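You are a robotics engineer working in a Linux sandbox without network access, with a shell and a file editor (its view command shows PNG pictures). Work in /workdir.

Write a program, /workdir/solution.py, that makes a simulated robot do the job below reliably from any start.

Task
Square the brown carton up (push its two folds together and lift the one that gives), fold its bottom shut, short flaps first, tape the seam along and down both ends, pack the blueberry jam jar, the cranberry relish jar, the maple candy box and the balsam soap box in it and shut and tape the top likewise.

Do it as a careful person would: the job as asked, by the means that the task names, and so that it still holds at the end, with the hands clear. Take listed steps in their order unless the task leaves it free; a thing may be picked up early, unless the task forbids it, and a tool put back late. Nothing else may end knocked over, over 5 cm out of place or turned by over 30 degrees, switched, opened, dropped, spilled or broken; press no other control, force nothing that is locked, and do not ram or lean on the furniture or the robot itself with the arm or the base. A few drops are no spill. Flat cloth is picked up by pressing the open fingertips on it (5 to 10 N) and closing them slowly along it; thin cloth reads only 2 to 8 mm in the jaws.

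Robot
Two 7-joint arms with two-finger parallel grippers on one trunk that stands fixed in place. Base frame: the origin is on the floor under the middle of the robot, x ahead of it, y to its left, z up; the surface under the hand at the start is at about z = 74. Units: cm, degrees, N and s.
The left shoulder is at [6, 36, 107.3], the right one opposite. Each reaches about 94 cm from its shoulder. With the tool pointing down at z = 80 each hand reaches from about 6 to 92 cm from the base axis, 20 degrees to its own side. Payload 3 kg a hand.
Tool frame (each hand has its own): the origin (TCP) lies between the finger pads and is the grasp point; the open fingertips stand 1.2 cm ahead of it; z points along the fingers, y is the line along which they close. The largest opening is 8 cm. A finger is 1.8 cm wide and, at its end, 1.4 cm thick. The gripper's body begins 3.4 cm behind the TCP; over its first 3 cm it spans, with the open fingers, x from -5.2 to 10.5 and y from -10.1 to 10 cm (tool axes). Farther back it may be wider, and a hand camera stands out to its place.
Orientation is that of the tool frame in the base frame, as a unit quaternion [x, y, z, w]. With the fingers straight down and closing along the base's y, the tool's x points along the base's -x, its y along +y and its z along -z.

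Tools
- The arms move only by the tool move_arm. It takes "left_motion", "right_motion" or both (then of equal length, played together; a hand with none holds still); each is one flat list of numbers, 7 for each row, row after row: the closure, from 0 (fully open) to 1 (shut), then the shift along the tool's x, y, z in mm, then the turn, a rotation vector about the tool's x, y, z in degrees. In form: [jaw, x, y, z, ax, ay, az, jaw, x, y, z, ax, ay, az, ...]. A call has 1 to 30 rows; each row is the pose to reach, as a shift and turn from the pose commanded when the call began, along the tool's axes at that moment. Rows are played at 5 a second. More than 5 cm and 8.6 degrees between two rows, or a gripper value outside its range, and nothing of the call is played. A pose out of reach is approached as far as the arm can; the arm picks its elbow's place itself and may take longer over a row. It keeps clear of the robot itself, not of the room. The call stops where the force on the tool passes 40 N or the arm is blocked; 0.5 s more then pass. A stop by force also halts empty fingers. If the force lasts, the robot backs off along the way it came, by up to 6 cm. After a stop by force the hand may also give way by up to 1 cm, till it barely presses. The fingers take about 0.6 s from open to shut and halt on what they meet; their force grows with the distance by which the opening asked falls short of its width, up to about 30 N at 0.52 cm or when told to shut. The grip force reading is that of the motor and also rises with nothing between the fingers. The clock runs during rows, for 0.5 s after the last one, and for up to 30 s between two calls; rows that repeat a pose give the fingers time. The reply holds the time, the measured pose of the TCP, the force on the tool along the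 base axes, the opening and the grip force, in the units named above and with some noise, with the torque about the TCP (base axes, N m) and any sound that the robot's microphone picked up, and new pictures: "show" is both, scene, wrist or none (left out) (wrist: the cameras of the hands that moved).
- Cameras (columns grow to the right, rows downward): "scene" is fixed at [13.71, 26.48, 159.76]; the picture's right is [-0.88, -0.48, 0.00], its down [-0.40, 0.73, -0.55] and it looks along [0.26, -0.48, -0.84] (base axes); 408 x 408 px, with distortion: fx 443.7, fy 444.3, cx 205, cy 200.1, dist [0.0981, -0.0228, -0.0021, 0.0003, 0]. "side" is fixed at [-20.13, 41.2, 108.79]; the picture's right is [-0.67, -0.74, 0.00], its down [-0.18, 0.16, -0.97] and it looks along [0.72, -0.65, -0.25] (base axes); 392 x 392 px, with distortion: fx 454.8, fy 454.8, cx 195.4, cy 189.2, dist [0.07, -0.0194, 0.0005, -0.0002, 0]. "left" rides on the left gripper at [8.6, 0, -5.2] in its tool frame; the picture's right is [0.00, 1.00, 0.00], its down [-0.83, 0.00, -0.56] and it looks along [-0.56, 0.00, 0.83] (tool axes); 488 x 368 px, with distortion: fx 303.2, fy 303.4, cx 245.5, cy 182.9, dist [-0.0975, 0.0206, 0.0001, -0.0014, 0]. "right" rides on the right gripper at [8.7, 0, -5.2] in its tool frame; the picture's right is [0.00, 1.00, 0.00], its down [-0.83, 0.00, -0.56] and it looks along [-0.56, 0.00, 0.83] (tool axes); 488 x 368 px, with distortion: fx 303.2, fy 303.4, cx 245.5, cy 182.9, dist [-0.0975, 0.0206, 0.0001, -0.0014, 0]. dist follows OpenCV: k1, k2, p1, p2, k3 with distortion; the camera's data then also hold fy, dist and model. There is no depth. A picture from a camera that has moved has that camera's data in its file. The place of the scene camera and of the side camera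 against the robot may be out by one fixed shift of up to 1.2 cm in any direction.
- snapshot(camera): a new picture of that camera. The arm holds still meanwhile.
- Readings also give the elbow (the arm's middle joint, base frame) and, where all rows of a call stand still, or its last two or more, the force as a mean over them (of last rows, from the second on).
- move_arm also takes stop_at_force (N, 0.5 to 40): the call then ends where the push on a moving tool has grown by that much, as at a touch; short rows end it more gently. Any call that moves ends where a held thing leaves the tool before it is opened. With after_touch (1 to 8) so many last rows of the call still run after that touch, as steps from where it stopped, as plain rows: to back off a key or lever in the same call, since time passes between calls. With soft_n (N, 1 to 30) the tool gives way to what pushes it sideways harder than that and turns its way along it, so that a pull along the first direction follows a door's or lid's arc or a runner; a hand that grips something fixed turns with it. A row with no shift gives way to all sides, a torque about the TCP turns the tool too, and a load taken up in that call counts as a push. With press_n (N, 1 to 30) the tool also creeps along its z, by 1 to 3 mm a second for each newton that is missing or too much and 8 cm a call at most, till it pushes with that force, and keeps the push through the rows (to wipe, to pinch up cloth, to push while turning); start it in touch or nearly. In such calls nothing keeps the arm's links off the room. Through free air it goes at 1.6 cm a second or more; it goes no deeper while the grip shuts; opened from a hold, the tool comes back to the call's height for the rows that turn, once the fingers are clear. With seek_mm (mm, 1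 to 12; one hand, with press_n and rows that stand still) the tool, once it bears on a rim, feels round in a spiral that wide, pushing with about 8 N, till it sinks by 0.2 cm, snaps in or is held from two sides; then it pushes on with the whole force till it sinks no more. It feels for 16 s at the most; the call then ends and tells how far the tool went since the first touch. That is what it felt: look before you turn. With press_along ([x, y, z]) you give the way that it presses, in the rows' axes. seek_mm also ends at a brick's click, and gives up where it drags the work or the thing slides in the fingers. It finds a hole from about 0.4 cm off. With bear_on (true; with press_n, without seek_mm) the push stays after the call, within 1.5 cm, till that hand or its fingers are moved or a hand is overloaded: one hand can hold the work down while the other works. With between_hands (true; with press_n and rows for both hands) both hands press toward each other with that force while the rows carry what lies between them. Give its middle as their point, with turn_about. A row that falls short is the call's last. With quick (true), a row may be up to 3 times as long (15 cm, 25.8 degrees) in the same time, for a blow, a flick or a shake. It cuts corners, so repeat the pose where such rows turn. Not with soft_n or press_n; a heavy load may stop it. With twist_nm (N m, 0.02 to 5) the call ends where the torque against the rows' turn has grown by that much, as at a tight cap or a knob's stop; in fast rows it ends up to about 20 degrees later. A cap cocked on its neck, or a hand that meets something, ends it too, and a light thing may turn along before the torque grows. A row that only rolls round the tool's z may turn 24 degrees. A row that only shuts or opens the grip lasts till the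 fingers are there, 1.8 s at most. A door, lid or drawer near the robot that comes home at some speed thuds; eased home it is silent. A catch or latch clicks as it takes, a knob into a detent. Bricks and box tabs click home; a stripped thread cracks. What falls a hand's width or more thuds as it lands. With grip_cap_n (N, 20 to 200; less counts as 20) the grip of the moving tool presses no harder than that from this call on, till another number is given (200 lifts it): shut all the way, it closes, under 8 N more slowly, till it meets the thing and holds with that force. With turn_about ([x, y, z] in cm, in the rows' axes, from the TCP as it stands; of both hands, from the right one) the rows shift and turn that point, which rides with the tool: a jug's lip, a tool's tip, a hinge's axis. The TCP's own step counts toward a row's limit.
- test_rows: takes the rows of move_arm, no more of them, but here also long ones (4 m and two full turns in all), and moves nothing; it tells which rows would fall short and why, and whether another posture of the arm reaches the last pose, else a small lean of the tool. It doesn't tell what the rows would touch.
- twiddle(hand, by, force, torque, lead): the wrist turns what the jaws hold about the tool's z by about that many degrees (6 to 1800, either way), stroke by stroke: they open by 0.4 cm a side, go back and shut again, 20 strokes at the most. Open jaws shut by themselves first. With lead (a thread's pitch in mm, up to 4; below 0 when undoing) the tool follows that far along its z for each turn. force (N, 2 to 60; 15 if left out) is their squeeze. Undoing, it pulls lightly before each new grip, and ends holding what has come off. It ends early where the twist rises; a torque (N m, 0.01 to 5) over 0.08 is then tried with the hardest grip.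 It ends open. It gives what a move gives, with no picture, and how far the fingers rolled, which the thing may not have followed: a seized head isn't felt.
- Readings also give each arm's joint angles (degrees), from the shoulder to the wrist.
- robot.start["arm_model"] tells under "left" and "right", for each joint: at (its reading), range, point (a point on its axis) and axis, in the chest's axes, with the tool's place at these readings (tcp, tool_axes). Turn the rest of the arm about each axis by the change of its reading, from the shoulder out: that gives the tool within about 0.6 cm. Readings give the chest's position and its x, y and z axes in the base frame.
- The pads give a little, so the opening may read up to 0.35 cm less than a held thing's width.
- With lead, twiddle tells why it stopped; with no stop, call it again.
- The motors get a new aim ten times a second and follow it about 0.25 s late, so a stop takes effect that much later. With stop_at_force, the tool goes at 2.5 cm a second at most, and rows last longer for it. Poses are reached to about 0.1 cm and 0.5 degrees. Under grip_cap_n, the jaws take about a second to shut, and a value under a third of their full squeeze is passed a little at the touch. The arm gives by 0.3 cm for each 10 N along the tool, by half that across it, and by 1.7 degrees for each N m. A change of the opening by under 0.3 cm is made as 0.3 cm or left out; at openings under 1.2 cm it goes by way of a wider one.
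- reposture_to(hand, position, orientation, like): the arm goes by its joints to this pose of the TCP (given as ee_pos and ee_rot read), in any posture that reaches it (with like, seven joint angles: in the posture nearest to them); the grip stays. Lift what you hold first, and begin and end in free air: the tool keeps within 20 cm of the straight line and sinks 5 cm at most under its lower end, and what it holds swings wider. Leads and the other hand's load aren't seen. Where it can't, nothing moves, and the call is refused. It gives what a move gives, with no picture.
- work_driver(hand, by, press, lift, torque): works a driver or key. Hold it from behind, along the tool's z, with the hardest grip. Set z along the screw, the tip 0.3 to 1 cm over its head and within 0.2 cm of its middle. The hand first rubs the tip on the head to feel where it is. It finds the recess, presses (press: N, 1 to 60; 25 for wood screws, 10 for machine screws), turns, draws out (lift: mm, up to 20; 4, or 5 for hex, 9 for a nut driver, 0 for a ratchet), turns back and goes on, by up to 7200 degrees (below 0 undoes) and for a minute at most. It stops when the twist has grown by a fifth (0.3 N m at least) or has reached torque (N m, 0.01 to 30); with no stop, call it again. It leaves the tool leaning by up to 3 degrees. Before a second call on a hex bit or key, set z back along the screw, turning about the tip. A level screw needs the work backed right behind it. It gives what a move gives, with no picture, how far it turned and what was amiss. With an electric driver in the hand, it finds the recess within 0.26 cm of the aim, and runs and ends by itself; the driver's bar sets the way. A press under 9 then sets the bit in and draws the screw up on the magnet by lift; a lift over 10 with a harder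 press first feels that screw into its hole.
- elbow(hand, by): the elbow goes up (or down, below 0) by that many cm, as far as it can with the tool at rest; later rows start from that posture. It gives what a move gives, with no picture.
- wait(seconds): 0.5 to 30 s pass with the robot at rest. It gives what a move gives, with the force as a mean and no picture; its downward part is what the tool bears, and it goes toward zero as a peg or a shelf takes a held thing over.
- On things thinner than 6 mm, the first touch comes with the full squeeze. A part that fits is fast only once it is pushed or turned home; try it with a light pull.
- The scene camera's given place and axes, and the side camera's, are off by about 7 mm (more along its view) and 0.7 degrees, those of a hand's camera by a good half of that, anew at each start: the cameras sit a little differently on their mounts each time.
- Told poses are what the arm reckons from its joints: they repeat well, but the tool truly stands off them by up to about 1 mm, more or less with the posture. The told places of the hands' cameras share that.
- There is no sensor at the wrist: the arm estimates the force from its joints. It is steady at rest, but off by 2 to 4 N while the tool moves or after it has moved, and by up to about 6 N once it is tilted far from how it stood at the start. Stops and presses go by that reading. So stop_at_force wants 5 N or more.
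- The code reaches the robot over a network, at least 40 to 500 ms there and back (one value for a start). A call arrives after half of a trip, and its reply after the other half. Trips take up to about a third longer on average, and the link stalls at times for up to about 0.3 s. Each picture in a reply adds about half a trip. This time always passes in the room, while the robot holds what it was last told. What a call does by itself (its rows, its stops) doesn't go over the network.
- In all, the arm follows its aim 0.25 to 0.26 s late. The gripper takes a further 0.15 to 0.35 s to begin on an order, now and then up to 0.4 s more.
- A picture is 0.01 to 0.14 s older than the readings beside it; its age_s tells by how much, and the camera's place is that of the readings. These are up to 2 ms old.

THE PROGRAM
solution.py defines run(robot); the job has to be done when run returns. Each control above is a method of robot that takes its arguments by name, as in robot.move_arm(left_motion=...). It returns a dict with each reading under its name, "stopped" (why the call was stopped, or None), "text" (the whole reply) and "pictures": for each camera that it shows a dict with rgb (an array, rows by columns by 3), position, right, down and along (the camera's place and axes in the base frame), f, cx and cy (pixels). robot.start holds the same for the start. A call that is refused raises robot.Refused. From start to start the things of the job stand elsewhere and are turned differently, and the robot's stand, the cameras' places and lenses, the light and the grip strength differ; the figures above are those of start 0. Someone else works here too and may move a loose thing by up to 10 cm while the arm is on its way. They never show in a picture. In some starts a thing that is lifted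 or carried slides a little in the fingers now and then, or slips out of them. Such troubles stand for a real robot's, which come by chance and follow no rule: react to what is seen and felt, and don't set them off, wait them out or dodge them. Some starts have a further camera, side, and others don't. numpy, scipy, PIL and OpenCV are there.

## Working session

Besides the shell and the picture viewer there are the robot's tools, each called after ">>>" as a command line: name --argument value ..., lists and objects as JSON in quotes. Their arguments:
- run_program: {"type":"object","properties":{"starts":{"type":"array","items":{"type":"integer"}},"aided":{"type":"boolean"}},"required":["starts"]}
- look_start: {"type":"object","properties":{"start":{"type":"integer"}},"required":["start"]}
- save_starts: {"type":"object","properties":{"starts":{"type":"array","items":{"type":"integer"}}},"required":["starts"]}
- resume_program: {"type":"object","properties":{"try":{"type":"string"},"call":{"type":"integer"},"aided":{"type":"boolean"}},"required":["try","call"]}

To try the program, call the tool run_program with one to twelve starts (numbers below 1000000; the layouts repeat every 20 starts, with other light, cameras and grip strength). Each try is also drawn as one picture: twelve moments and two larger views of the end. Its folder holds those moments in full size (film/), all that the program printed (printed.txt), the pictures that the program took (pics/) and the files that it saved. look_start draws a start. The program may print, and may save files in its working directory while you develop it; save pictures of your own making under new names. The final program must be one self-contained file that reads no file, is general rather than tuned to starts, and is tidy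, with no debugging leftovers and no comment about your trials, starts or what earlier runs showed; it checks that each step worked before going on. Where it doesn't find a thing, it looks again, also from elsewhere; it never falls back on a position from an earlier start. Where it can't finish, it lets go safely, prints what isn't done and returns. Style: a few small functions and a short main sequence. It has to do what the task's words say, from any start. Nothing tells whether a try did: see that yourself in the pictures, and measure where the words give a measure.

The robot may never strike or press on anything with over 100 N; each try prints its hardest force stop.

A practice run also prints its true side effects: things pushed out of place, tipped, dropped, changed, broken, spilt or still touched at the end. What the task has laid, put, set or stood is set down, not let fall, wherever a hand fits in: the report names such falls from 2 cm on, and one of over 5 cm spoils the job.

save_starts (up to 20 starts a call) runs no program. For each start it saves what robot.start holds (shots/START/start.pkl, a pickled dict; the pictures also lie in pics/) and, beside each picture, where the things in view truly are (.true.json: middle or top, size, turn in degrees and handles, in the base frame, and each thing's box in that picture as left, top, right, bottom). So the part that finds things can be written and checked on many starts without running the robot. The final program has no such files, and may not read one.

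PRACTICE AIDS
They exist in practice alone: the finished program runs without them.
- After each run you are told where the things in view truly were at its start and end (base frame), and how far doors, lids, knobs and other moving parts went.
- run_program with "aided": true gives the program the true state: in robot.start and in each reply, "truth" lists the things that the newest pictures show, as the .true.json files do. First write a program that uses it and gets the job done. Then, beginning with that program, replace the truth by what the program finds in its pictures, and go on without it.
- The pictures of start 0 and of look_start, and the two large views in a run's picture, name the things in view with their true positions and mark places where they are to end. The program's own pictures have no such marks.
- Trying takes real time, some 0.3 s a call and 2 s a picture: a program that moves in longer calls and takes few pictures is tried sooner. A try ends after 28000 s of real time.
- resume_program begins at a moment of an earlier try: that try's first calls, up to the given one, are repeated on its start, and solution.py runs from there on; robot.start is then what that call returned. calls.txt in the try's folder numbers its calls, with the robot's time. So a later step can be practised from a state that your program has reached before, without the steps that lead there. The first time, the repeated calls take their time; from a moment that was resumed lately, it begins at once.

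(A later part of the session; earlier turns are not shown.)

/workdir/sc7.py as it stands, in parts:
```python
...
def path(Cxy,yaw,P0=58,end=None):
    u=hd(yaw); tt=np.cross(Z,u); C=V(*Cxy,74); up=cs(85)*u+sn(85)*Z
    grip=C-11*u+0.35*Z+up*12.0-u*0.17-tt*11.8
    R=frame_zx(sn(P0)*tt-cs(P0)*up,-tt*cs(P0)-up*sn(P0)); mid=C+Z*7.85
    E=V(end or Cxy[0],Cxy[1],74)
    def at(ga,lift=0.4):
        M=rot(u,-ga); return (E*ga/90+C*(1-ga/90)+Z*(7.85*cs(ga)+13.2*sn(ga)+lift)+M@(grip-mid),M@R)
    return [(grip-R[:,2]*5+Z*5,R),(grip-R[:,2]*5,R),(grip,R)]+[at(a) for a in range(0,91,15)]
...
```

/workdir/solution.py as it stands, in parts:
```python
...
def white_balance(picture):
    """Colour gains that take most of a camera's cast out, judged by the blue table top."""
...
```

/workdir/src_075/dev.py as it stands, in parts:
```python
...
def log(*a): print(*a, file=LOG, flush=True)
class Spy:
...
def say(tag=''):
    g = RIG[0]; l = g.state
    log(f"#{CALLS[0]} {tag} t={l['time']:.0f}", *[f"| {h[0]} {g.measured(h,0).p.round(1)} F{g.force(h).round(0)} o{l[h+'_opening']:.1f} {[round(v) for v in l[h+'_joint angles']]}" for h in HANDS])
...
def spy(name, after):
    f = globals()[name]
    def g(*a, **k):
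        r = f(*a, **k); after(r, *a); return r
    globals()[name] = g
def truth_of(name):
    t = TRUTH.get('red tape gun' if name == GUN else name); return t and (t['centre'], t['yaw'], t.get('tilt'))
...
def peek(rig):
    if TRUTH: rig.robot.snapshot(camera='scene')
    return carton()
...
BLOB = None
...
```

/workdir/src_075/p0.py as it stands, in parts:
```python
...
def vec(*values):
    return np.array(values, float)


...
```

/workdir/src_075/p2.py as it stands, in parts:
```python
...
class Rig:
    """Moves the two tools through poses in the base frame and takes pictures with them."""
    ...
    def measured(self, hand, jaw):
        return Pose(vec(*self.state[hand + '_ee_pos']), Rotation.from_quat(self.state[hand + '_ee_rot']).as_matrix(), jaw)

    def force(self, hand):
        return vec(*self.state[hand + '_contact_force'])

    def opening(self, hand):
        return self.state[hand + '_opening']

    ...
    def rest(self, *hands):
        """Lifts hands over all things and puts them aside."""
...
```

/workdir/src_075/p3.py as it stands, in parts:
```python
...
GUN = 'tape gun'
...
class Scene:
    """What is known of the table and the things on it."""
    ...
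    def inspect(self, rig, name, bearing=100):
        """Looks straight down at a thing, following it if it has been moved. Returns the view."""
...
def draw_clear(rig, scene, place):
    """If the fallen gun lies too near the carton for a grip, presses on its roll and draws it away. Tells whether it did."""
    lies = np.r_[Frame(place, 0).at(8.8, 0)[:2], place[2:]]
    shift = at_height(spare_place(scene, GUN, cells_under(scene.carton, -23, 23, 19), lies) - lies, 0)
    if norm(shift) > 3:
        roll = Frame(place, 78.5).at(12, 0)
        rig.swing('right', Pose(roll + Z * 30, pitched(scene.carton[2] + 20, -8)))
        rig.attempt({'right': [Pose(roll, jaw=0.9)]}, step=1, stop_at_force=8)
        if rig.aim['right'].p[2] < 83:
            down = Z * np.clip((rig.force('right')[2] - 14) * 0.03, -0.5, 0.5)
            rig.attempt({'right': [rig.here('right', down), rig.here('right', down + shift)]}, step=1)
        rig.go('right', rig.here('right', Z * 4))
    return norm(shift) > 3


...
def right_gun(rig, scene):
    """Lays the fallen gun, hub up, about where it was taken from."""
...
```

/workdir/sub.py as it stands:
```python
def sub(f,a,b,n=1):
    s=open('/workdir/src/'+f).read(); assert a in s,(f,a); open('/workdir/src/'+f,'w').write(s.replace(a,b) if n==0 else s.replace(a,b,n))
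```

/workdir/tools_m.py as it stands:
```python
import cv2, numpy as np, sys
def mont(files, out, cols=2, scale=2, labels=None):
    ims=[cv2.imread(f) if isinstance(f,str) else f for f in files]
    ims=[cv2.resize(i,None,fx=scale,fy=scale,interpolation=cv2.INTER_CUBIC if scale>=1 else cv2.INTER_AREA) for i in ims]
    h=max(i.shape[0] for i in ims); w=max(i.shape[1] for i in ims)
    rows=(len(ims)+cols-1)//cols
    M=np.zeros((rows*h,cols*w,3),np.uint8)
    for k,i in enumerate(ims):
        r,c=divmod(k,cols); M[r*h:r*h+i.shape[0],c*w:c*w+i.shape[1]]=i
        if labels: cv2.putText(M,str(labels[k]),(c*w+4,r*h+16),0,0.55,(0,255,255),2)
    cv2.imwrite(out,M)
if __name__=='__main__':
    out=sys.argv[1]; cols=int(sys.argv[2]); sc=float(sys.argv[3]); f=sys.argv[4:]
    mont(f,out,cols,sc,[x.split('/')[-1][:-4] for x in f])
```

```bash
cd /workdir; cat src/p5.py src/p6.py src/p7.py
```

```text
# ---------------------------------------------------------------- folding and taping

BOTTOM_UP, UPRIGHT = 92.65, 85.25       # the height of the upper flaps' hinges
OVER_CARTON = [(24, 3, 70, 8), (8, 4, 90, 7), (-6, 4, 90, 7), (-15, 3, 100)]        # the gun's way to the left end
ELBOW_OUT = (-55, 10, 35, 115, 0, 70, 50)       # keeps the right arm off the left hand while taping


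def outline(z):
    return Shape(oblong(22.7, 15.7, z), 'warm', 'not warm')


def find_box(rig, scene, z, shape=None, good=0.6):
    """Looks where the carton stands, shut or of the shape given. Returns its frame at the hinges' height z."""
    place = locate(rig, scene, shape or outline(z + 0.35), scene.carton * vec(1, 1, 1, 0), good=good)
    if place is None:
        raise Trouble('the carton is not as it should be')
    scene.carton = place
    return Frame(place, z)


def find_end(rig, scene, box):
    """Finds the carton by its right end wall, which looks the same however the long flaps stand."""
    foot = [(11.35, v, TABLE, 1, 0) for v in np.linspace(-6.5, 6.5, 12)]
    corners = [(11.35, 7.85 * side, z, 0, side) for side in (-1, 1) for z in np.linspace(TABLE + 1, box.z - 2, 9)]
    view = rig.look('right', box.at(27, 0, 24), box.place[2] + 250)
    place, score = fit([view], Shape(np.array(foot + corners), 'warm', 'table'), scene.carton, vec(6, 6, 15, 0))
    if score > 0.6:
        scene.carton = place


def patch(box, s, v, z):
    steps = np.linspace(-1.5, 1.5, 9)
    return np.array([[box.at(s + a, v + b, z) for a in steps] for b in steps])


def covered(view, box, *point):
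    """The share of a patch around this point of the carton's frame that shows card."""
    return view.sample(view.masks['warm'], patch(box, *point)).mean()


def flap_pose(box, hand, long, angle, face, gap=0):
    """Fingers on the outside (face 1) or the inside (face -1) of a flap that leans inward by angle."""
    inward = -SIDE[hand] * (box.t if long else box.u)
    station = SIDE[hand] * (2 - max(angle, 0) / 17)       # the hands pass each other as the long flaps come down
    hinge = box.at(station, 7.5 * SIDE[hand]) if long else box.at(11 * SIDE[hand], 0, -0.35)
    lean = 28 + (hand == 'right') * np.clip(face * angle / 5, 0, 12) if long else 35
    R = tool_axes(inward * sin(lean) - Z * cos(lean), -box.t)
    if hand == 'right' and not long:
        R = turn(box.u, -18) @ R
    along, normal = Z * cos(angle) + inward * sin(angle), face * (Z * sin(angle) - inward * cos(angle))
    steep = -R[:, 2] @ normal
    if steep > 0:       # the fingertips touch the flap's face
        reach, off = 6.5 - min(2, 3 * steep), vec(0.9, 1.4) @ abs(normal @ R[:, :2])
    else:       # the fingers' sides touch its edge
        reach, off = 6.5, ((0.9 if long else 1.9) - 1.1 * steep) / (-R[:, 2] @ along)
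    return Pose(hinge + along * reach + normal * (off + gap + 0.35 * (face > 0)) - R[:, 2] * 1.2, R, 0 if long else 1)


def sweep(rig, box, long, face, angles, step=1, **options):
    """Both hands bend a pair of flaps through these angles. Returns why they stopped short, or None."""
    return rig.attempt({h: [flap_pose(box, h, long, a, face) for a in angles] for h in HANDS}, step=step, **options)


def tuck_pose(box, hand, angle, gap=0):
    """The inner one of the open fingers on a short flap, so that it can follow the flap into the carton."""
    inward = -SIDE[hand] * box.u
    R = turn(box.u, -22 * (hand == 'right')) @ tool_axes(inward * sin(12) - Z * cos(12), -box.t)
    along, normal = Z * cos(angle) + inward * sin(angle), Z * sin(angle) - inward * cos(angle)
    touch = box.at(11 * SIDE[hand], -2, -0.35) + along * (5 if angle < 75 else 3.6) + normal * (0.35 + gap)
    return Pose(touch - R @ vec(-0.9 * (hand == 'right'), SIDE[hand] * (5.4 if angle < 78 else 4), 1.2), R, 0)


def lift_pose(box, hand, angle, gap=0):
    """Fingers that reach in from the end under a short flap, and stay behind it as it comes up to angle."""
    outward = SIDE[hand] * box.u
    R = turn(box.u, -12 * (hand == 'right')) @ pitched(box.place[2] + 180, 50 * SIDE[hand])
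    along, normal = Z * cos(angle) - outward * sin(angle), Z * sin(angle) + outward * cos(angle)
    tips = box.at(11 * SIDE[hand], 0, -0.35) + along * 5.5 + normal * np.interp(angle, (-90, -70, -45), (3.4, 2, 1.25))
    return Pose(tips + outward * gap - R[:, 2] * 1.2, R, 1)


def raise_short(rig, box):
    """Gets under the spread short flaps and bends them in so far that they spring back to upright."""
    rig.both(lambda h: [raised(lift_pose(box, h, -90, 4), 12), lift_pose(box, h, -90, 4)])
    rig.both(lambda h: [lift_pose(box, h, a) for a in range(-90, 51, 10)], step=1.2)
    rig.both(lambda h: [lift_pose(box, h, 20), lift_pose(box, h, 0, 2), raised(lift_pose(box, h, 0, 4), 6)], step=1.5)


def fold_short(rig, box, extra):
    """Folds the short flaps in and holds them well past level so that they stay level. Fails if one sticks out."""
    rig.both(lambda h: [raised(tuck_pose(box, h, 0, 3), 8), tuck_pose(box, h, 0, 3)])
    angles = (0, 15, 30, 45, 60, 77, 79, 90, 105, 120, 135, 150)
    rig.both(lambda h: [tuck_pose(box, h, a) for a in (*angles, {'left': 165, 'right': 161}[h] + extra)], step=1)
    rig.wait(25)
    rig.both(lambda h: [tuck_pose(box, h, a) for a in (150, 130, 110, 90, 79)], step=1.5)
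    rig.both(lambda h: [rig.here(h, Z * 12 + box.u * SIDE[h] * 4)], step=2.5)
    rig.rest('left')
    view = from_above(rig, at_height(box.place, 125) - X * 4.5)
    rig.rest('right')
    return all(min(covered(view, box, 15 * end, v, 2) for v in (-5, 0, 5)) < 0.5 for end in (-1, 1))


def hold_pose(box, z, s=6, v=-0.3, skew=-25):
    """The left fingertips on the long flaps; as given, one on each side of the seam."""
    R = pitched(box.place[2] - 90 + skew, -50)
    return Pose(box.at(s, v, z + 0.35) - R @ vec(0.9, 0, 1.2), R, 0)


def hold_down(rig, box, *spot):
    """Bears on the long flaps with the left hand, at about 22 N, so that they stay shut and the carton stays put."""
    rig.go('left', hold_pose(box, -0.7, *spot), step=0.6)
    rig.go('left', rig.here('left', -Z * np.clip((22 - rig.force('left')[2]) * 0.04, -0.2, 0.8)))
    if rig.force('left')[2] < 8:
        raise Trouble('the left hand finds no flaps under it')


def fold_long(rig, box, start):
    """Folds the long flaps from the angle start and leaves the left hand on them. Fails if they catch."""
    def beside(hand, out, up):
        pose = flap_pose(box, hand, True, start, 1, 1.2)
        return pose._replace(p=pose.p + (box.t * SIDE[hand] * out + Z * up) * (start < 0))

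    rig.both(lambda h: [beside(h, 0, 0)._replace(p=box.at(13 * SIDE[h], 13 * SIDE[h], 11.5)),
                        beside(h, 2.5, 5), beside(h, 2.5, 0), beside(h, 0, 0)])
    if sweep(rig, box, True, 1, range(start, 41, 10), step=0.8, stop_at_force=15) or sweep(rig, box, True, 1, (50, 60, 70, 80, 88, 96)):
        rig.both(lambda h: [rig.here(h, box.t * SIDE[h] * 2 + Z), rig.here(h, box.t * SIDE[h] * 4 + Z * 8)])
        rig.rest(*HANDS)
        return False
    rig.go('left', rig.here('left', Z * 3), hold_pose(box, 2.5, v=-1), hold_pose(box, -0.4), step=1, swing=6)
    rig.go('right', rig.here('right', Z * 3 + box.t), rig.here('right', Z * 12 + box.t * 6), step=2)
    hold_down(rig, box)
    return True


def gun_pose(box, s, z, slope, v=0):
    """The grip on the gun that has the roller at (s, v, z) and the handle rising toward the right end by slope."""
    ahead, side = -box.u * cos(slope) - Z * sin(slope), Z * cos(slope) - box.u * sin(slope)
    under = np.cross(side, ahead)
    return Pose(box.at(s, v, z + 0.35) - ahead * 18.9 + side * 3.35 + under * 0.3,
                tool_axes(under * cos(16) + ahead * sin(16), -ahead), 1)


def check_seat(rig, scene, *way_back):
    """Lays the gun down again if it has slid in the jaws; when it sits right, its handle fills most of the picture."""
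    view = rig.view('right')
    handle = np.maximum(view.masks['red'], view.light < 0.1)[:int(view.middle[1])]
    DEV('seat', handle.mean())
    if handle.mean() < 0.43:
        take_back(rig, scene, *way_back)


def lay_tape(rig, scene, z):
    """Rolls a strip up the left end, along the seam and down the right end, and tears it off.

    On the ends the push has to keep growing, since the gun yields in the jaws and does not spring back.
    """
    def roll(way, step):
        carry(rig, scene, *[gun_pose(box, *point) for point in way], step=step, swing=6 if step > 2 else 4)

    if rig.resting('left') and not fold_long(rig, find_box(rig, scene, z, good=0.4), 0):
        raise Trouble('the long flaps do not fold shut')
    box = find_box(rig, scene, z, good=0.4)
    rig.swing('right', camera_at(at_height(scene.places[GUN], 112), 90), ELBOW_OUT)
    take(rig, scene, GUN)
    carry(rig, scene, raised(scene.grasp, 10))
    check_seat(rig, scene)
    roll(OVER_CARTON, 2.5)
    check_seat(rig, scene, *[gun_pose(box, *point) for point in OVER_CARTON[::-1]])
    roll([(-14.5, -1, 108), (-13.5, -5.1, 115)], 1.5)
    roll([(-11.5, -5.1, 115)] * 3, 0.4)
    roll([(-11.35, -3.5, 112), (-11.2, -2, 105), (-11, -0.7, 95)], 0.6)
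    roll([(-11, 0, 85), (-11, 0.6, 76), (-10.8, 1.1, 70), (-10.5, 1.5, 70), (-10.1, 1.5, 70), (-9.8, 0.55, 70), (-9, 0.5, 72)], 0.45)
    rig.go('left', hold_pose(box, 2), hold_pose(box, 2, 2, -5.8, -12), step=1.5)
    hold_down(rig, box, 2, -5.8, -12)
    roll([(-5, 0.4, 66), (10.6, 0.4, 66)], 0.8)
    roll([(11.4, 0.9, 68), (12.3, 0.9, 68), (12.9, 0.4, 68), (12.9, -0.3, 66), (11.5, -0.8, 62), (11.4, -0.8, 32)], 0.75)
    roll([(10.6, -0.6, 28), (10, -0.4, 25), (10, -4.5, 25)], 0.5)
    roll([(15, -4.5, 25), (20, -4, 35)], 0.8)
    roll(OVER_CARTON[:1], 2.5)
    rig.go('left', rig.here('left', Z * 5), rig.here('left', Z * 13 - box.u * 12), step=2)


def taped(rig, box):
    """Whether tape, which is more saturated than card, lies along the seam and down both ends."""
    for end, yaw, pitch in ((0, 270, 34), (-1, 195, 15), (1, 250, 34)):
        view = rig.look('right', box.at(24 * end, 0, 26), box.place[2] + yaw, pitch)
        track = [(11.35 * end, z) for z in (-1.2, -1.9, -2.6, -3.3)] if end else [(s, 0.35) for s in range(-10, 11, 2)]
        sat = view.sample(view.sat, np.array([[box.at(s, v, z) for v in (-4.5, -0.8, 0.8, 4.5)] for s, z in track]))
        DEV('contrast', sat[:, 1:3].min(1) - sat[:, ::3].mean(1))
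        if (sat[:, 1:3].min(1) - sat[:, ::3].mean(1)).min() < 0.05:
            return False
    return True


def return_gun(rig, scene, zone):
    """Lays the gun where it belongs, or aside while that place is in the zone."""
    if scene.held is None:
        take(rig, scene, GUN)
        carry(rig, scene, raised(scene.grasp, 7.5))
    lay_down(rig, scene, spare_place(scene, GUN, zone, scene.gun_home), 10)


def seal(rig, scene, z, start, zone):
    """Folds the upper flaps shut from the angle start, short ones first, and tapes them."""
    spread = start < 0
    for extra in (0, 4, 8, 8):
        box = Frame(scene.carton, z)
        rig.rest(*HANDS)
        if spread:
            raise_short(rig, box)
        spread = not fold_short(rig, box, extra)
        if not spread and fold_long(rig, box, start):
            break
        find_end(rig, scene, box)
    else:
        raise Trouble('the flaps do not fold shut')
    for _ in range(3):
        again(lay_tape, rig, scene, z)
        again(return_gun, rig, scene, zone)
        rig.rest(*HANDS)
        if taped(rig, find_box(rig, scene, z)):
            return
    raise Trouble('the tape does not lie along the seam and down both ends')


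def seal_bottom(rig, scene):
    seal(rig, scene, BOTTOM_UP, 0, work_zone(scene.carton))

# ---------------------------------------------------------------- turning the carton over and packing it

CLAMP_POSTURE = {'left': (-10, 56, 56, 111, 46, 30, -126), 'right': (54, 45, -80, 158, 94, 109, -168)}
# The goods in their order, each with the side or the end of the carton that it goes to.
GOODS = {'blueberry jam jar': -1, 'cranberry relish jar': 1, 'maple candy box': 1, 'balsam soap box': -1}
FLAPS = np.r_[oblong(37.8, 14.4, UPRIGHT + 0.6), oblong(21.7, 31, UPRIGHT + 0.6)]
SPREAD = Shape(FLAPS[(abs(FLAPS[:, :2]) > (12, 8.5)).any(1)], 'warm', 'not warm')      # the top flaps level


def clamp_pose(box, hand, roll, tilt, z, gap):
    """A level hand against an end wall, rolled about the carton's length."""
    inward, camera = -SIDE[hand] * box.u, turn(box.u, -roll) @ -Z
    R = tool_axes(inward * cos(tilt) + camera * sin(tilt), camera)
    edge = -0.9 * np.sign(tilt)
    return Pose(at_height(box.place, z) - inward * (11.35 + gap) + camera * edge - R @ vec(edge, 0, 1.2), R, 0.2)


def turn_over(rig, scene):
    """Rolls the carton onto its taped bottom between the two hands, and sets it where the left hand reaches into it."""
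    def follow(way, **options):
        rig.both(lambda h: [clamp_pose(box, h, *point) for point in way], **options)

    def clamped():
        return (rig.force('right') - rig.force('left')) @ box.u > 10

    for _ in range(3):
        box = find_box(rig, scene, BOTTOM_UP)
        rig.rest(*HANDS)
        for h in HANDS:
            rig.swing(h, clamp_pose(box, h, 0, 25, 100, 7), CLAMP_POSTURE[h])
        follow([(0, 25, 100, 7), (0, 9, 84.8, 2)], step=2)
        follow([(0, 9, 84.8, -0.6)] * 2, step=0.5)
        if clamped():
            break
        follow([(0, 9, 84.8, 2), (0, 25, 100, 7)])
        rig.rest(*HANDS)
    else:
        raise Trouble('the hands get no hold on the carton')
    follow([(0, 6, 91, -0.6)], step=1)
    scene.carton = vec(scene.work[0], -24, scene.work[2], 0)
    box = Frame(scene.carton, UPRIGHT)
    follow([(0, 6, 91, -0.6)], step=1, swing=2)
    follow([(roll, 6 - roll / 15, 91, -0.6) for roll in range(10, 181, 10)], swing=6)
    follow([(180, -9, 83.2, -0.6)], step=1)
    if not clamped():
        raise Trouble('the carton has left the hands')
    follow([(180, -9, 82, -0.6), (180, -9, 82, 0.6), (180, -9, 83, 2.5)], step=0.5)
    follow([(180, -25, 100, 7)], step=2.5)
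    rig.rest(*HANDS)
    find_box(rig, scene, UPRIGHT, outline(UPRIGHT + 7.5))


def bend_out(rig, box, long):
    """Bends a pair of top flaps out and far down, so that they spring back to about level."""
    def inside(hand, up):
        return raised(flap_pose(box, hand, long, 0, -1, 1.2), up)

    rig.both(lambda h: [inside(h, 0)._replace(p=box.at(15 * SIDE[h], 9 * SIDE[h] * long, 14))])
    rig.both(lambda h: [Pose(box.at(2 * SIDE[h], 7 * SIDE[h], 11))] * long + [inside(h, 3.5), inside(h, 0)])
    if not sweep(rig, box, long, -1, range(0, -161, -10)):
        sweep(rig, box, long, -1, range(-160, -69, 10), step=1.5)
    rig.both(lambda h: [rig.here(h, Z * 10)])


def open_top(rig, scene):
    """Spreads the four top flaps, so that a hand can dip into the carton."""
    for _ in range(3):
        box = Frame(scene.carton, UPRIGHT)
        bend_out(rig, box, False)
        bend_out(rig, box, True)
        rig.rest(*HANDS)
        box = find_box(rig, scene, UPRIGHT, SPREAD, good=0.3)
        if min(covered(rig.seen, box, s, v, 0.5) for s, v in ((16, -2), (-16, -2), (0, 13), (0, -13))) > 0.5:
            return
    raise Trouble('the top flaps do not stay open')


def packed_pose(box, name):
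    """Where the hand lets go of one of the goods: the jars stand in the middle, the boxes lie at the ends."""
    side = GOODS[name]
    if 'jar' in name:
        return Pose(box.at(0, 3.5 * side, -5.2), pitched(box.place[2] + 90 * side, 18), 0.15)
    return Pose(box.at(6.2 * side, 1.1, -4.5), turn(box.t, -15 * side) @ pitched(box.place[2] - 90, 10), 0.28)


def put_in(rig, scene, name):
    take(rig, scene, name, to_pack=True)
    grasp, goal = scene.grasp, packed_pose(Frame(scene.carton, UPRIGHT), name)
    between = Pose(at_height((grasp.p + goal.p) / 2, 95), pitched(100, 18))
    way = [Pose(at_height(grasp.p, 95), grasp.R), between, Pose(at_height(goal.p, 95), goal.R)]
    carry(rig, scene, *way, Pose(at_height(goal.p, 91.5)))
    if lower(rig, scene, goal) > 1.5:
        take_back(rig, scene, *way[::-1])
    release(rig, scene, goal)
    rig.go('left', raised(between, 4))


def looks(view, box, name):
    """The colours at the place in the carton that one of the goods goes to."""
    spot = (0, 3.4 * GOODS[name], -5) if 'jar' in name else (7 * GOODS[name], 0, -7.5)
    return view.sample(view.tint, patch(box, *spot))


def pack(rig, scene):
    """Puts the goods in, each till it shows at its place."""
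    box = Frame(scene.carton, UPRIGHT)
    for name in GOODS:
        empty = looks(rig.seen, box, name)
        for _ in range(5):
            rig.rest('right')
            try:
                put_in(rig, scene, name)
            except Slip as slip:
                print(slip)
            rig.rest('left')
            box = find_box(rig, scene, UPRIGHT, SPREAD, good=0.3)
            DEV('looks', abs(looks(rig.seen, box, name) - empty).sum(-1).mean())
            if abs(looks(rig.seen, box, name) - empty).sum(-1).mean() > 0.035:
                break
        else:
            raise Trouble(f'the {name} does not show in the carton')
        del scene.places[name]


def overlap(scene):
    """How far the carton stands in the way of a hand that lays the gun in its own place."""
    return 0 if scene.gun_home is None else scene.gun_home[1] + 25 - scene.carton[1]


def seal_top(rig, scene):
    seal(rig, scene, UPRIGHT, -90, work_zone(scene.carton) if overlap(scene) > 2 else cells_under(scene.carton, -13, 13, 9.5))


def put_gun_back(rig, scene):
    """Where the carton stands on the gun's own place, pushes it to the left and lays the gun there."""
    def push(by, up=0):
        R = turn(box.u, -18) @ pitched(box.place[2] + 180, 40)
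        return Pose(box.at(12.8 - by, 0, up - 3), R, 0.3)

    if scene.gun_home is not None:
        box = Frame(scene.carton, UPRIGHT)
        distance = max(0, overlap(scene))
        rig.go('right', push(-2, 14), push(-2))
        rig.go('right', push(distance), push(distance - 2), step=1)
        rig.go('right', push(distance - 3, 14))
        scene.carton = np.r_[box.at(-distance, 0)[:2], box.place[2:]]
        find_box(rig, scene, UPRIGHT)
        again(return_gun, rig, scene, cells_under(scene.carton, -13, 13, 9.5))
    laid = scene.places[GUN]
    scene.inspect(rig, GUN)
    rig.rest(*HANDS)
    if scene.gun_home is not None or norm((scene.places[GUN] - laid)[:2]) > 4 or abs(wrap(scene.places[GUN][2] - laid[2])) > 25:
        raise Trouble(f'the {GUN} does not lie in its place')


# ---------------------------------------------------------------- the job

STEPS = {'find the things': look_round,
         'square the carton up': square_up,
         'stand it bottom up': stand_up,
         'make its corners square': true_up,
         'shut and tape its bottom': seal_bottom,
         'turn it over': turn_over,
         'open its top': open_top,
         'pack the goods': pack,
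         'shut and tape its top': seal_top,
         'put the tape gun back': put_gun_back}


def let_go(rig, scene):
    """Puts back what is held and takes the hands clear."""
    with suppress(Trouble):
        if scene.held:
            hand = THINGS[scene.held].hand
            carry(rig, scene, Pose(at_height(rig.aim[hand].p, max(rig.aim[hand].p[2] + 8, 103))), step=1)
            lay_down(rig, scene, scene.places[scene.held], 26)
    if scene.held:
        rig.attempt({THINGS[scene.held].hand: [rig.here(THINGS[scene.held].hand, -Z * 35)]}, step=0.5, stop_at_force=8)
    rig.attempt({h: [Pose(jaw=0)] * 4 + [rig.here(h, Z * 12)] for h in HANDS})
    with suppress(Trouble):
        rig.rest(*HANDS)


def run(robot):
    rig, scene = Rig(robot), Scene()
    for number, step in enumerate(STEPS.values()):
        try:
            step(rig, scene)
        except Trouble as why:
            print(f'Stopped: {why}. Not done: {", ".join(list(STEPS)[number:])}.')
            let_go(rig, scene)
            return
    print('The carton is packed and taped at its bottom and top.')
```

```bash
cd /workdir; ls runs | tail -20; ls runs/075_start211 runs/075_start211/pics | head -80; cat src/dev.py; cat src/t8.py src/t9.py; cat mkt.sh mkd.sh mkf.sh
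```

```text
070_start137
071_start104
071_start111
071_start113
071_start125
071_start127
071_start129
071_start136
071_start142
072_start127
073_start111
074_start104
075_start200
075_start203
075_start208
075_start209
075_start211
075_start216
075_start217
075_start226
runs/075_start211:
calls.txt
film
film.png
pics
printed.txt
solution.py

runs/075_start211/pics:
000_left.json
000_left.png
000_right.json
000_right.png
000_scene.json
000_scene.png
000_side.json
000_side.png
006_left.json
006_left.png
007_right.json
007_right.png
009_left.json
009_left.png
010_right.json
010_right.png
013_right.json
013_right.png
015_right.json
015_right.png
018_left.json
018_left.png
020_left.json
020_left.png
025_right.json
025_right.png
028_right.json
028_right.png
042_right.json
042_right.png
055_right.json
055_right.png
076_right.json
076_right.png
092_right.json
092_right.png
104_right.json
104_right.png
117_right.json
117_right.png
130_right.json
130_right.png
133_right.json
133_right.png
136_right.json
136_right.png
141_right.json
141_right.png
152_right.json
152_right.png
154_right.json
154_right.png
163_right.json
163_right.png
165_right.json
165_right.png
175_right.json
175_right.png
177_right.json
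177_right.png
186_right.json
186_right.png
188_right.json
188_right.png
197_right.json
197_right.png
199_right.json
199_right.png
208_right.json
208_right.png
210_right.json


# ---- dev hooks
import pickle, base64, zlib, traceback
np.set_printoptions(precision=2, suppress=True, linewidth=200)
VERBOSE = False; SC = []; REL = [None, None]; TRUTH = {}; CALLS = [0]; RIG = []; LOG = open('log.txt', 'w')
def log(*a): print(*a, file=LOG, flush=True)
class Spy:
    def __init__(s, r): s.r = r; s.start = r.start; s.Refused = r.Refused; s.note(r.start)
    def note(s, x):
        for t in x.get('truth') or []: TRUTH[t['name']] = t
    def __getattr__(s, n):
        def f(**kw):
            x = getattr(s.r, n)(**kw); CALLS[0] += 1; s.note(x)
            ex = [l for l in x['text'].split('\n') if not l.startswith(('time','left_','right_','chest','left joints','right joints','pictures','stops so far','stopped in','heard: rip'))] if n != 'snapshot' else []
            if x.get('stopped'): ex.append(x['stopped'].split(';')[0])
            if ex: log(f'  !{CALLS[0]} {n} in', [q.name for q in traceback.extract_stack()[:-1] if q.name not in ('g', 'f', 'play', 'attempt', 'move', 'go', 'both', 'again')][-2:], ' / '.join(ex).replace('approached as far as the arm can', '')[:230])
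            for h in HANDS if n == 'move_arm' else ():
                if h + '_motion' in kw:
                    q = np.array(x[h + '_joint angles']); lo, hi = np.array(s.start['arm_model'][h]['range']).T; m = np.minimum(q - lo, hi - q)
                    if m.min() < 4: log(f'      lim {CALLS[0]}', h, f'j{m.argmin() + 1}={q[m.argmin()]:.0f}', [f.name for f in traceback.extract_stack()[:-1] if f.name not in ('g', 'f', 'play', 'attempt', 'move', 'go', 'both', 'again', 'carry', 'follow')][-1])
            if SC and SC[0].held and n != 'snapshot':
                name = SC[0].held; h = THINGS[name].hand; t = truth_of(name)
                if t:
                    R = Rotation.from_quat(x[h + '_ee_rot']).as_matrix(); rel = R.T @ (vec(*t[0]) - x[h + '_ee_pos'])
                    if VERBOSE or REL[0] != name or norm(rel - REL[1]) > 0.3:
                        log(f"    ~{CALLS[0]} t={x['time']:.1f} {name[:9]} rel {rel} z {x[h + '_ee_pos'][2]:.0f} tilt {t[2]} o {x[h + '_opening']} g {x[h + '_gripper_force']} F {vec(*x[h + '_contact_force'])} T {R.T @ x[h + '_wrist_torque']}"); REL[:] = name, rel
            return x
        return f
def say(tag=''):
    g = RIG[0]; l = g.state
    log(f"#{CALLS[0]} {tag} t={l['time']:.0f}", *[f"| {h[0]} {g.measured(h,0).p.round(1)} F{g.force(h).round(0)} o{l[h+'_opening']:.1f} {[round(v) for v in l[h+'_joint angles']]}" for h in HANDS])
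def carton():
    o = [''.join(w[:2] for w in n.replace('brown carton ', '').replace(' flap', '').split()) + f"={t['now']:.0f}" for n, t in TRUTH.items() if 'now' in t and abs(t['now']) > 2.5 and n not in ('brown carton left wall', 'brown carton right wall')]
    t = TRUTH.get('brown carton'); i = TRUTH.get('brown carton inside')
    return ' '.join(sorted(o)) + f" tilt {t and t['tilt']} {i and (i['top'], i['yaw'])}"
def spy(name, after):
    f = globals()[name]
    def g(*a, **k):
        r = f(*a, **k); after(r, *a); return r
    globals()[name] = g
def truth_of(name):
    t = TRUTH.get('red tape gun' if name == GUN else name); return t and (t['centre'], t['yaw'], t.get('tilt'))
_fit = fit; LAST = [0]
def fit(*a, **k):
    r = _fit(*a, **k); LAST[0] = r[1]; return r
def peek(rig):
    if TRUTH: rig.robot.snapshot(camera='scene')
    return carton()
def DEV(tag, *a): log('   ', tag, *a)
spy('take', lambda r, rig, sc, n, *a: log(f'#{CALLS[0]} took', n, sc.places[n][:3], truth_of(n), 'o', rig.opening(THINGS[n].hand)))
spy('locate', lambda r, *a: log(f'#{CALLS[0]} locate', r, round(float(LAST[0]), 2), carton()))
spy('view_sheet', lambda r, rig, sc: log(f'#{CALLS[0]} sheet', Frame(sc.carton, 0).at(-7.5, 0)[:2], sc.carton[2].round(1), round(float(LAST[0]), 2), truth_of('brown carton')))
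spy('fold_short', lambda r, rig, *a: log(f'#{CALLS[0]} short', r, peek(rig)))
spy('raise_short', lambda r, rig, *a: log(f'#{CALLS[0]} raised', peek(rig)))
spy('hold_down', lambda r, rig, *a: log(f'#{CALLS[0]} hold', rig.force('left')))
spy('fold_long', lambda r, rig, *a: log(f'#{CALLS[0]} long', r, rig.force('left')))
spy('put_in', lambda r, rig, sc, n: (peek(rig), log(f'#{CALLS[0]} packed', n, truth_of(n))))
_wait = Rig.wait
def wait(rig, seconds):
    _wait(rig, seconds)
    if seconds > 15: log(f'#{CALLS[0]} dwell', ' '.join(w for w in peek(rig).split() if w[:2] in ('le', 'ri')), rig.force('left'), rig.force('right'))
Rig.wait = wait
def keep(tag, scene):
    rig = RIG[0]; log(f"#{CALLS[0]} KEEP {tag} t={rig.state['time']:.0f}")
    d = dict(calls=CALLS[0], aim={h: tuple(a) for h, a in rig.aim.items()}, gains=rig.gains, offset=rig.offset, scene=dict(vars(scene), grasp=None), step=tag)
    open(f'keep_{tag}.txt', 'w').write(base64.b64encode(zlib.compress(pickle.dumps(d))).decode())
BLOB = None
def run(robot):
    rig, scene, first = Rig(Spy(robot)), Scene(), 0; RIG.append(rig); SC.append(scene)
    if BLOB:
        d = pickle.loads(zlib.decompress(base64.b64decode(BLOB))); CALLS[0] = d['calls']; first = d['step'] + 1
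        rig.aim = {h: Pose(*a) for h, a in d['aim'].items()}; rig.gains = d['gains']; rig.offset = d['offset']; scene.__dict__.update(d['scene'])
    if first == 7: find_box(rig, scene, UPRIGHT, SPREAD, good=0.3)
    for number, step in list(enumerate(STEPS.values()))[first:]:
        try:
            step(rig, scene); keep(number, scene)
            if number == 0: log('edge', scene.edge, 'work', scene.work, rig.offset)
        except Trouble as why:
            log('STOP', why, [f'{q.name}:{q.lineno}' for q in traceback.extract_tb(why.__traceback__)]); say('END'); print('STOP', number, str(why)[:150])
            let_go(rig, scene); return
    print('DONE')

def restore(robot):
    rig, scene = Rig(Spy(robot)), Scene(); RIG.append(rig); SC.append(scene)
    d = pickle.loads(zlib.decompress(base64.b64decode(BLOB))); CALLS[0] = d['calls']
    rig.aim = {h: Pose(*a) for h, a in d['aim'].items()}; rig.gains = d['gains']; rig.offset = d['offset']; scene.__dict__.update(d['scene'])
    return rig, scene
spy('find_handle', lambda r, rig: log(f'#{CALLS[0]} handle', r, round(float(LAST[0]), 2), truth_of(GUN)))
spy('lay_from_hanging', lambda r, rig, *a: log(f'#{CALLS[0]} laid', rig.opening('right'), rig.force('right')))
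FIRST = OVER_CARTON[0]
def run(robot):
    rig, scene = restore(robot); box = Frame(scene.carton, BOTTOM_UP)
    try:
        for k in KS:
            rig.swing('right', camera_at(at_height(scene.places[GUN], 112), 90), ELBOW_OUT)
            take(rig, scene, GUN); carry(rig, scene, raised(scene.grasp, 10))
            rows = rig.rows({'right': [gun_pose(box, *FIRST)]}, 2.5, 6)['right']; n = len(rows)
            rows = rig.rows({'right': [gun_pose(box, *p) for p in [FIRST] + OVER_CARTON[1:]]}, 2.5, 6)['right'][:int(k * n)]
            rig.attempt({'right': rows + [Pose(jaw=0.64)] * 7}, step=4, swing=8); rig.aim['right'] = rig.aim['right']._replace(jaw=0.64)
            scene.held = None; rig.wait(1); rig.jaws(['right'], 0.4); rig.rest('right')
            log('DROP', k, n, rows[-1].p); right_gun(rig, scene); scene.inspect(rig, GUN); log(f'#{CALLS[0]} righted', scene.places[GUN], truth_of(GUN))
            rig.rest('right'); keep(int(k * 100) + 100, scene)
    except Trouble:
        log(traceback.format_exc()[-300:]); say('END')
KS = (0.75, 0.5, 0.3, 1.0)
spy('draw_clear', lambda r, rig, *a: log(f'#{CALLS[0]} drawn', r, rig.force('right'), rig.measured('right', 0).p, rig.aim['right'].p))

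def run(robot):
    rig, scene = Rig(Spy(robot)), Scene(); RIG.append(rig); SC.append(scene)
    d = pickle.loads(zlib.decompress(base64.b64decode(BLOB))); CALLS[0] = 255
    rig.gains = d['gains']; rig.offset = d['offset']; scene.__dict__.update(d['scene'])
    for n in list(GOODS)[:2]: del scene.places[n], GOODS[n]
    find_box(rig, scene, UPRIGHT, SPREAD, good=0.3)
    pack(rig, scene)
spy('lower', lambda r, rig, *a: log(f'#{CALLS[0]} lower', round(r, 2), rig.force('left')))
#!/bin/bash
# mkt.sh test.py keepfile
cd /workdir; cat src/p[0-7].py src/dev.py src/$1 > solution.py
[ -n "$2" ] && echo "BLOB = '$(cat $2)'" >> solution.py
cd tmp && python3 -c "import sys; sys.path.insert(0,'..'); import solution" && python3 -m pyflakes ../solution.py 2>/dev/null | grep -v redefin
#!/bin/bash
# mkd.sh [keep file]: dev build, optionally resuming after a kept step
cd /workdir; cat src/p[0-7].py src/dev.py > solution.py
[ -n "$1" ] && echo "BLOB = '$(cat $1)'" >> solution.py
cd tmp && python3 -c "import sys; sys.path.insert(0,'..'); import solution" && python3 -m pyflakes ../solution.py 2>/dev/null | grep -v redefin
#!/bin/bash
# final build
cd /workdir; cat src/p[0-7].py | grep -v "^ *DEV(" > solution.py
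cd tmp && python3 -c "import sys; sys.path.insert(0,'..'); import solution"; python3 -m pyflakes ../solution.py; wc -l ../solution.py; md5sum ../solution.py
```

```bash
cd /workdir; python3 tools_m.py tmp/a.png 2 1 runs/075_start211/pics/136_right.png runs/075_start211/pics/141_right.png runs/075_start211/pics/152_right.png runs/075_start211/pics/154_right.png; sed -n 108,135p runs/075_start211/calls.txt | cut -c1-200; cat runs/075_start211/printed.txt
```

```text
108 257.2 s move_arm
109 259.4 s move_arm
110 261.0 s move_arm
111 263.2 s move_arm
112 263.3 s snapshot
113 267.7 s move_arm
114 269.4 s wait
115 272.4 s move_arm
116 273.2 s move_arm
117 275.9 s reposture_to
118 277.3 s move_arm
119 279.9 s reposture_to
120 282.6 s move_arm
121 282.7 s snapshot
122 286.4 s move_arm
123 286.5 s snapshot
124 289.1 s reposture_to
125 299.2 s move_arm
126 300.3 s move_arm
127 302.7 s move_arm
128 304.1 s move_arm
129 306.8 s reposture_to
130 309.4 s move_arm
131 309.5 s snapshot
132 313.1 s move_arm
133 313.2 s snapshot
134 315.8 s reposture_to
135 325.9 s move_arm
the tape gun slipped; it is taken up again
Stopped: the tape gun cannot be taken up again. Not done: shut and tape its bottom, turn it over, open its top, pack the goods, shut and tape its top, put the tape gun back.
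```

View /workdir/tmp/a.png

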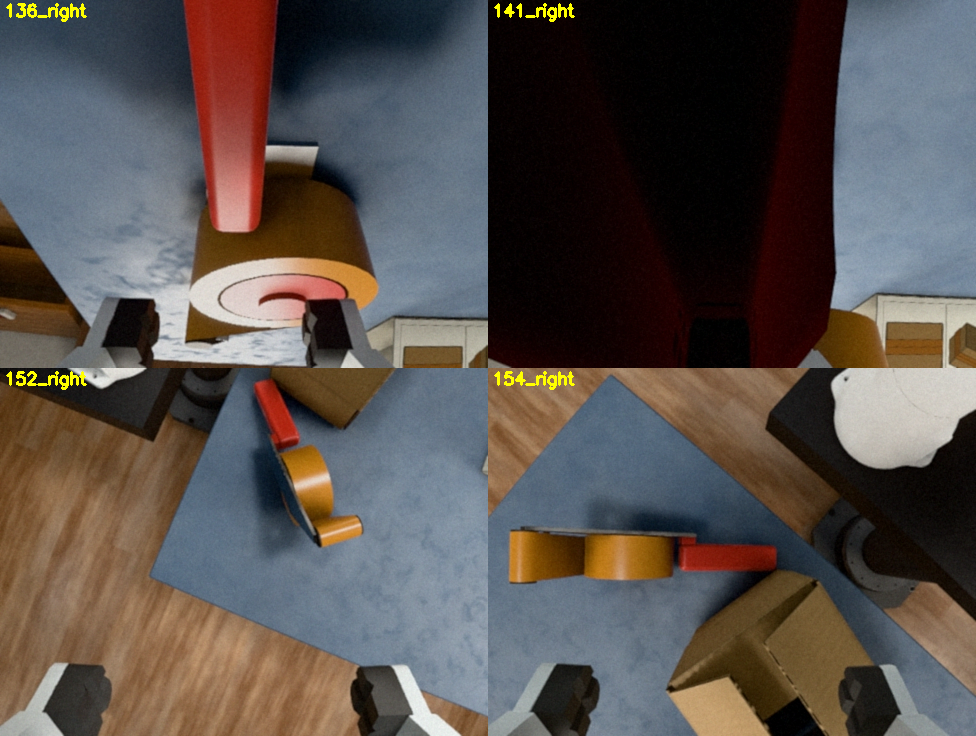

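```bash
cd /workdir; python3 - <<'E'
import sys; sys.path.insert(0,'.')
from sub import sub
sub('p3.py',"if rig.aim['right'].p[2] < 83:","if rig.aim['right'].p[2] < 87.5:")
import solution, numpy as np
from PIL import Image
print({h: solution.white_balance({'rgb':np.array(Image.open(f'runs/075_start211/pics/{n}_{h}.png').convert('RGB'))}).round(4).tolist() for n,h in (('006','left'),('007','right'))})
E
```

```text
{'left': [0.9542, 1.0, 1.0357], 'right': [0.9824, 1.0, 1.0272]}
```

```bash
cd /workdir; cat > src/t11.py <<'E'

def run(robot):
    rig, scene = Rig(Spy(robot)), Scene(); RIG.append(rig); SC.append(scene)
    d = pickle.loads(zlib.decompress(base64.b64decode(BLOB))); CALLS[0] = 119
    rig.gains = {'left': vec(0.9542, 1.0, 1.0357), 'right': vec(0.9824, 1.0, 1.0272)}; scene.__dict__.update(d['scene'])
    log(scene.places[GUN], scene.carton, scene.edge)
    try:
        right_gun(rig, scene); scene.inspect(rig, GUN); log(f'#{CALLS[0]} righted', scene.places[GUN], truth_of(GUN)); rig.rest('right')
    except Trouble:
        log(traceback.format_exc()[-300:]); say('END')
spy('draw_clear', lambda r, rig, *a: (peek(rig), log(f'#{CALLS[0]} drawn', r, rig.force('right'), rig.measured('right', 0).p, truth_of(GUN))))
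spy('turn_gun', lambda r, rig, *a: (peek(rig), log(f'#{CALLS[0]} turned', rig.opening('right'), rig.measured('right', 0).p, truth_of(GUN))))
E
./mkt.sh t11.py runs/071_start111/keep_3.txt; echo ok
```

```text
ok
```

>>> resume_program --try "075_start211" --call 119 --aided true

```text
start 211: the program ran to its end; ended at 496 s after 128 calls; force stops 0; side effects: none; picture: runs/076_start211/film.png
truly, at the start (base frame, cm): brown carton middle [48.0, -4.0, 74.2], turned -90.0 degrees; blueberry jam jar middle [52.2, 15.1, 76.8], turned 102.0 degrees; brown carton inside top [43.0, -4.0, 81.8], turned -90.0 degrees; cranberry relish jar middle [53.1, 24.0, 76.8], turned -40.0 degrees; maple candy box middle [36.0, 18.7, 75.5], turned 67.0 degrees; balsam soap box middle [43.7, 29.7, 75.5], turned -169.0 degrees; brown carton back top flap middle [57.4, -19.0, 75.1], turned to 0.0 degrees (shut 90.0, open 0.0); brown carton right top flap middle [57.0, -22.5, 74.4], turned to -0.0 degrees (shut 90.0, open 0.0); brown carton front top flap middle [57.4, -4.0, 74.2], turned to 0.0 degrees (shut 90.0, open 0.0); brown carton back wall middle [48.0, -19.0, 75.1], turned to 178.0 degrees (shut 90.0, open 0.0); brown carton left top flap middle [57.0, -0.5, 74.8], turned to 0.0 degrees (shut 90.0, open 0.0); carton leaflet middle [82.0, -11.5, 87.3], turned -90.0 degrees; brown carton right wall middle [48.0, -22.5, 74.4], turned to 2.0 degrees (shut 90.0, open 0.0); brown carton left wall middle [48.0, -0.5, 74.8], turned to 2.0 degrees (shut 90.0, open 0.0); brown carton back bottom flap middle [38.6, -19.0, 75.1], turned to 0.0 degrees (shut 90.0, open 0.0); brown carton right bottom flap middle [39.0, -22.5, 74.4], turned to -0.0 degrees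 (shut 90.0, open 0.0)
truly, at the end (base frame, cm): brown carton middle [35.3, -21.7, 87.1], turned -104.0 degrees; blueberry jam jar middle [52.2, 15.1, 76.8], turned 102.0 degrees; brown carton inside top [42.7, -23.6, 92.1], turned -104.0 degrees; cranberry relish jar middle [53.1, 24.0, 76.8], turned -40.0 degrees; maple candy box middle [36.0, 18.7, 75.5], turned 67.0 degrees; balsam soap box middle [43.7, 29.7, 75.5], turned -169.0 degrees; brown carton right bottom flap middle [40.9, -30.6, 92.0], turned to 95.5 degrees (shut 90.0, open 0.0); red tape gun middle [51.0, -46.9, 80.2], turned -45.0 degrees; brown carton right wall middle [40.0, -34.3, 87.1], turned to 90.8 degrees (shut 90.0, open 0.0); brown carton back bottom flap middle [47.3, -24.5, 95.0], turned to 53.3 degrees (shut 90.0, open 0.0); brown carton front bottom flap middle [38.3, -22.5, 95.0], turned to 53.3 degrees (shut 90.0, open 0.0); brown carton back wall middle [50.2, -25.3, 87.1], turned to 89.2 degrees (shut 90.0, open 0.0); brown carton right top flap middle [40.0, -34.3, 78.2], turned to 0.4 degrees (shut 90.0, open 0.0); brown carton left wall middle [45.5, -12.7, 87.1], turned to 90.8 degrees (shut 90.0, open 0.0); brown carton left bottom flap middle [44.6, -16.4, 92.0], turned to 94.2 degrees (shut 90.0, open 0.0); brown carton back top flap middle [50.2, -25.3, 77.8], turned to 0.7 degrees (shut 90.0, open 0.0)
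truly, parts that move: brown carton back top flap turns from 90 (shut) to 0 (open) degrees: 0 at the start, 0 to 1.6 on the way, 0.7 at the end; brown carton right top flap turns from 90 (shut) to 0 (open) degrees: -0 at the start, -0 to 0.4 on the way, 0.4 at the end; brown carton front top flap turns from 90 (shut) to 0 (open) degrees: 0 at the start, 0 to 0.7 on the way, 0.4 at the end; brown carton back wall turns from 90 (shut) to 0 (open) degrees: 178 at the start, 45 to 178 on the way, 89.2 at the end; brown carton left top flap turns from 90 (shut) to 0 (open) degrees: 0 at the start, 0 to 0 on the way, 0 at the end; brown carton right wall turns from 90 (shut) to 0 (open) degrees: 2 at the start, 2 to 135 on the way, 90.8 at the end; brown carton left wall turns from 90 (shut) to 0 (open) degrees: 2 at the start, 2 to 135 on the way, 90.8 at the end; brown carton back bottom flap turns from 90 (shut) to 0 (open) degrees: 0 at the start, 0 to 90.4 on the way, 53.3 at the end
```

```bash
cd /workdir; cat runs/076_start211/log.txt | cut -c1-220
```

```text
[ 53.   -52.     9.67   0.  ] [  42.25  -25.12 -111.46    0.11] 26.5
  !125 move_arm in ['right_gun', 'draw_clear'] stopped in row 24 (right hand): the force on the tool changed by as much as was asked
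#128 drawn True [-0.8 -0.2  0.3] [ 71.13 -55.43  89.42] ([51.0, -46.9, 80.2], -45.0, 90)
scene); scene.inspect(rig, GUN); log(f'#{CALLS[0]} righted', scene.places[GUN], truth_of(GUN)); rig.rest('right')
    ~~~~~~~~~^^^^^^^^^^^^
  File "solution.py", line 708, in right_gun
    raise Trouble(f'the {GUN} cannot be taken up again')
<run_path>.Trouble: the tape gun cannot be taken up again

#247 END t=496 | l [ 46.   22.1 110. ] F[-0.  4.  1.] o8.0 [20, -23, -1, 138, 0, 65, 20] | r [ 46.1 -56.  110. ] F[ 0. -0.  0.] o5.6 [-1, -20, -23, 134, -8, 65, -20]
```

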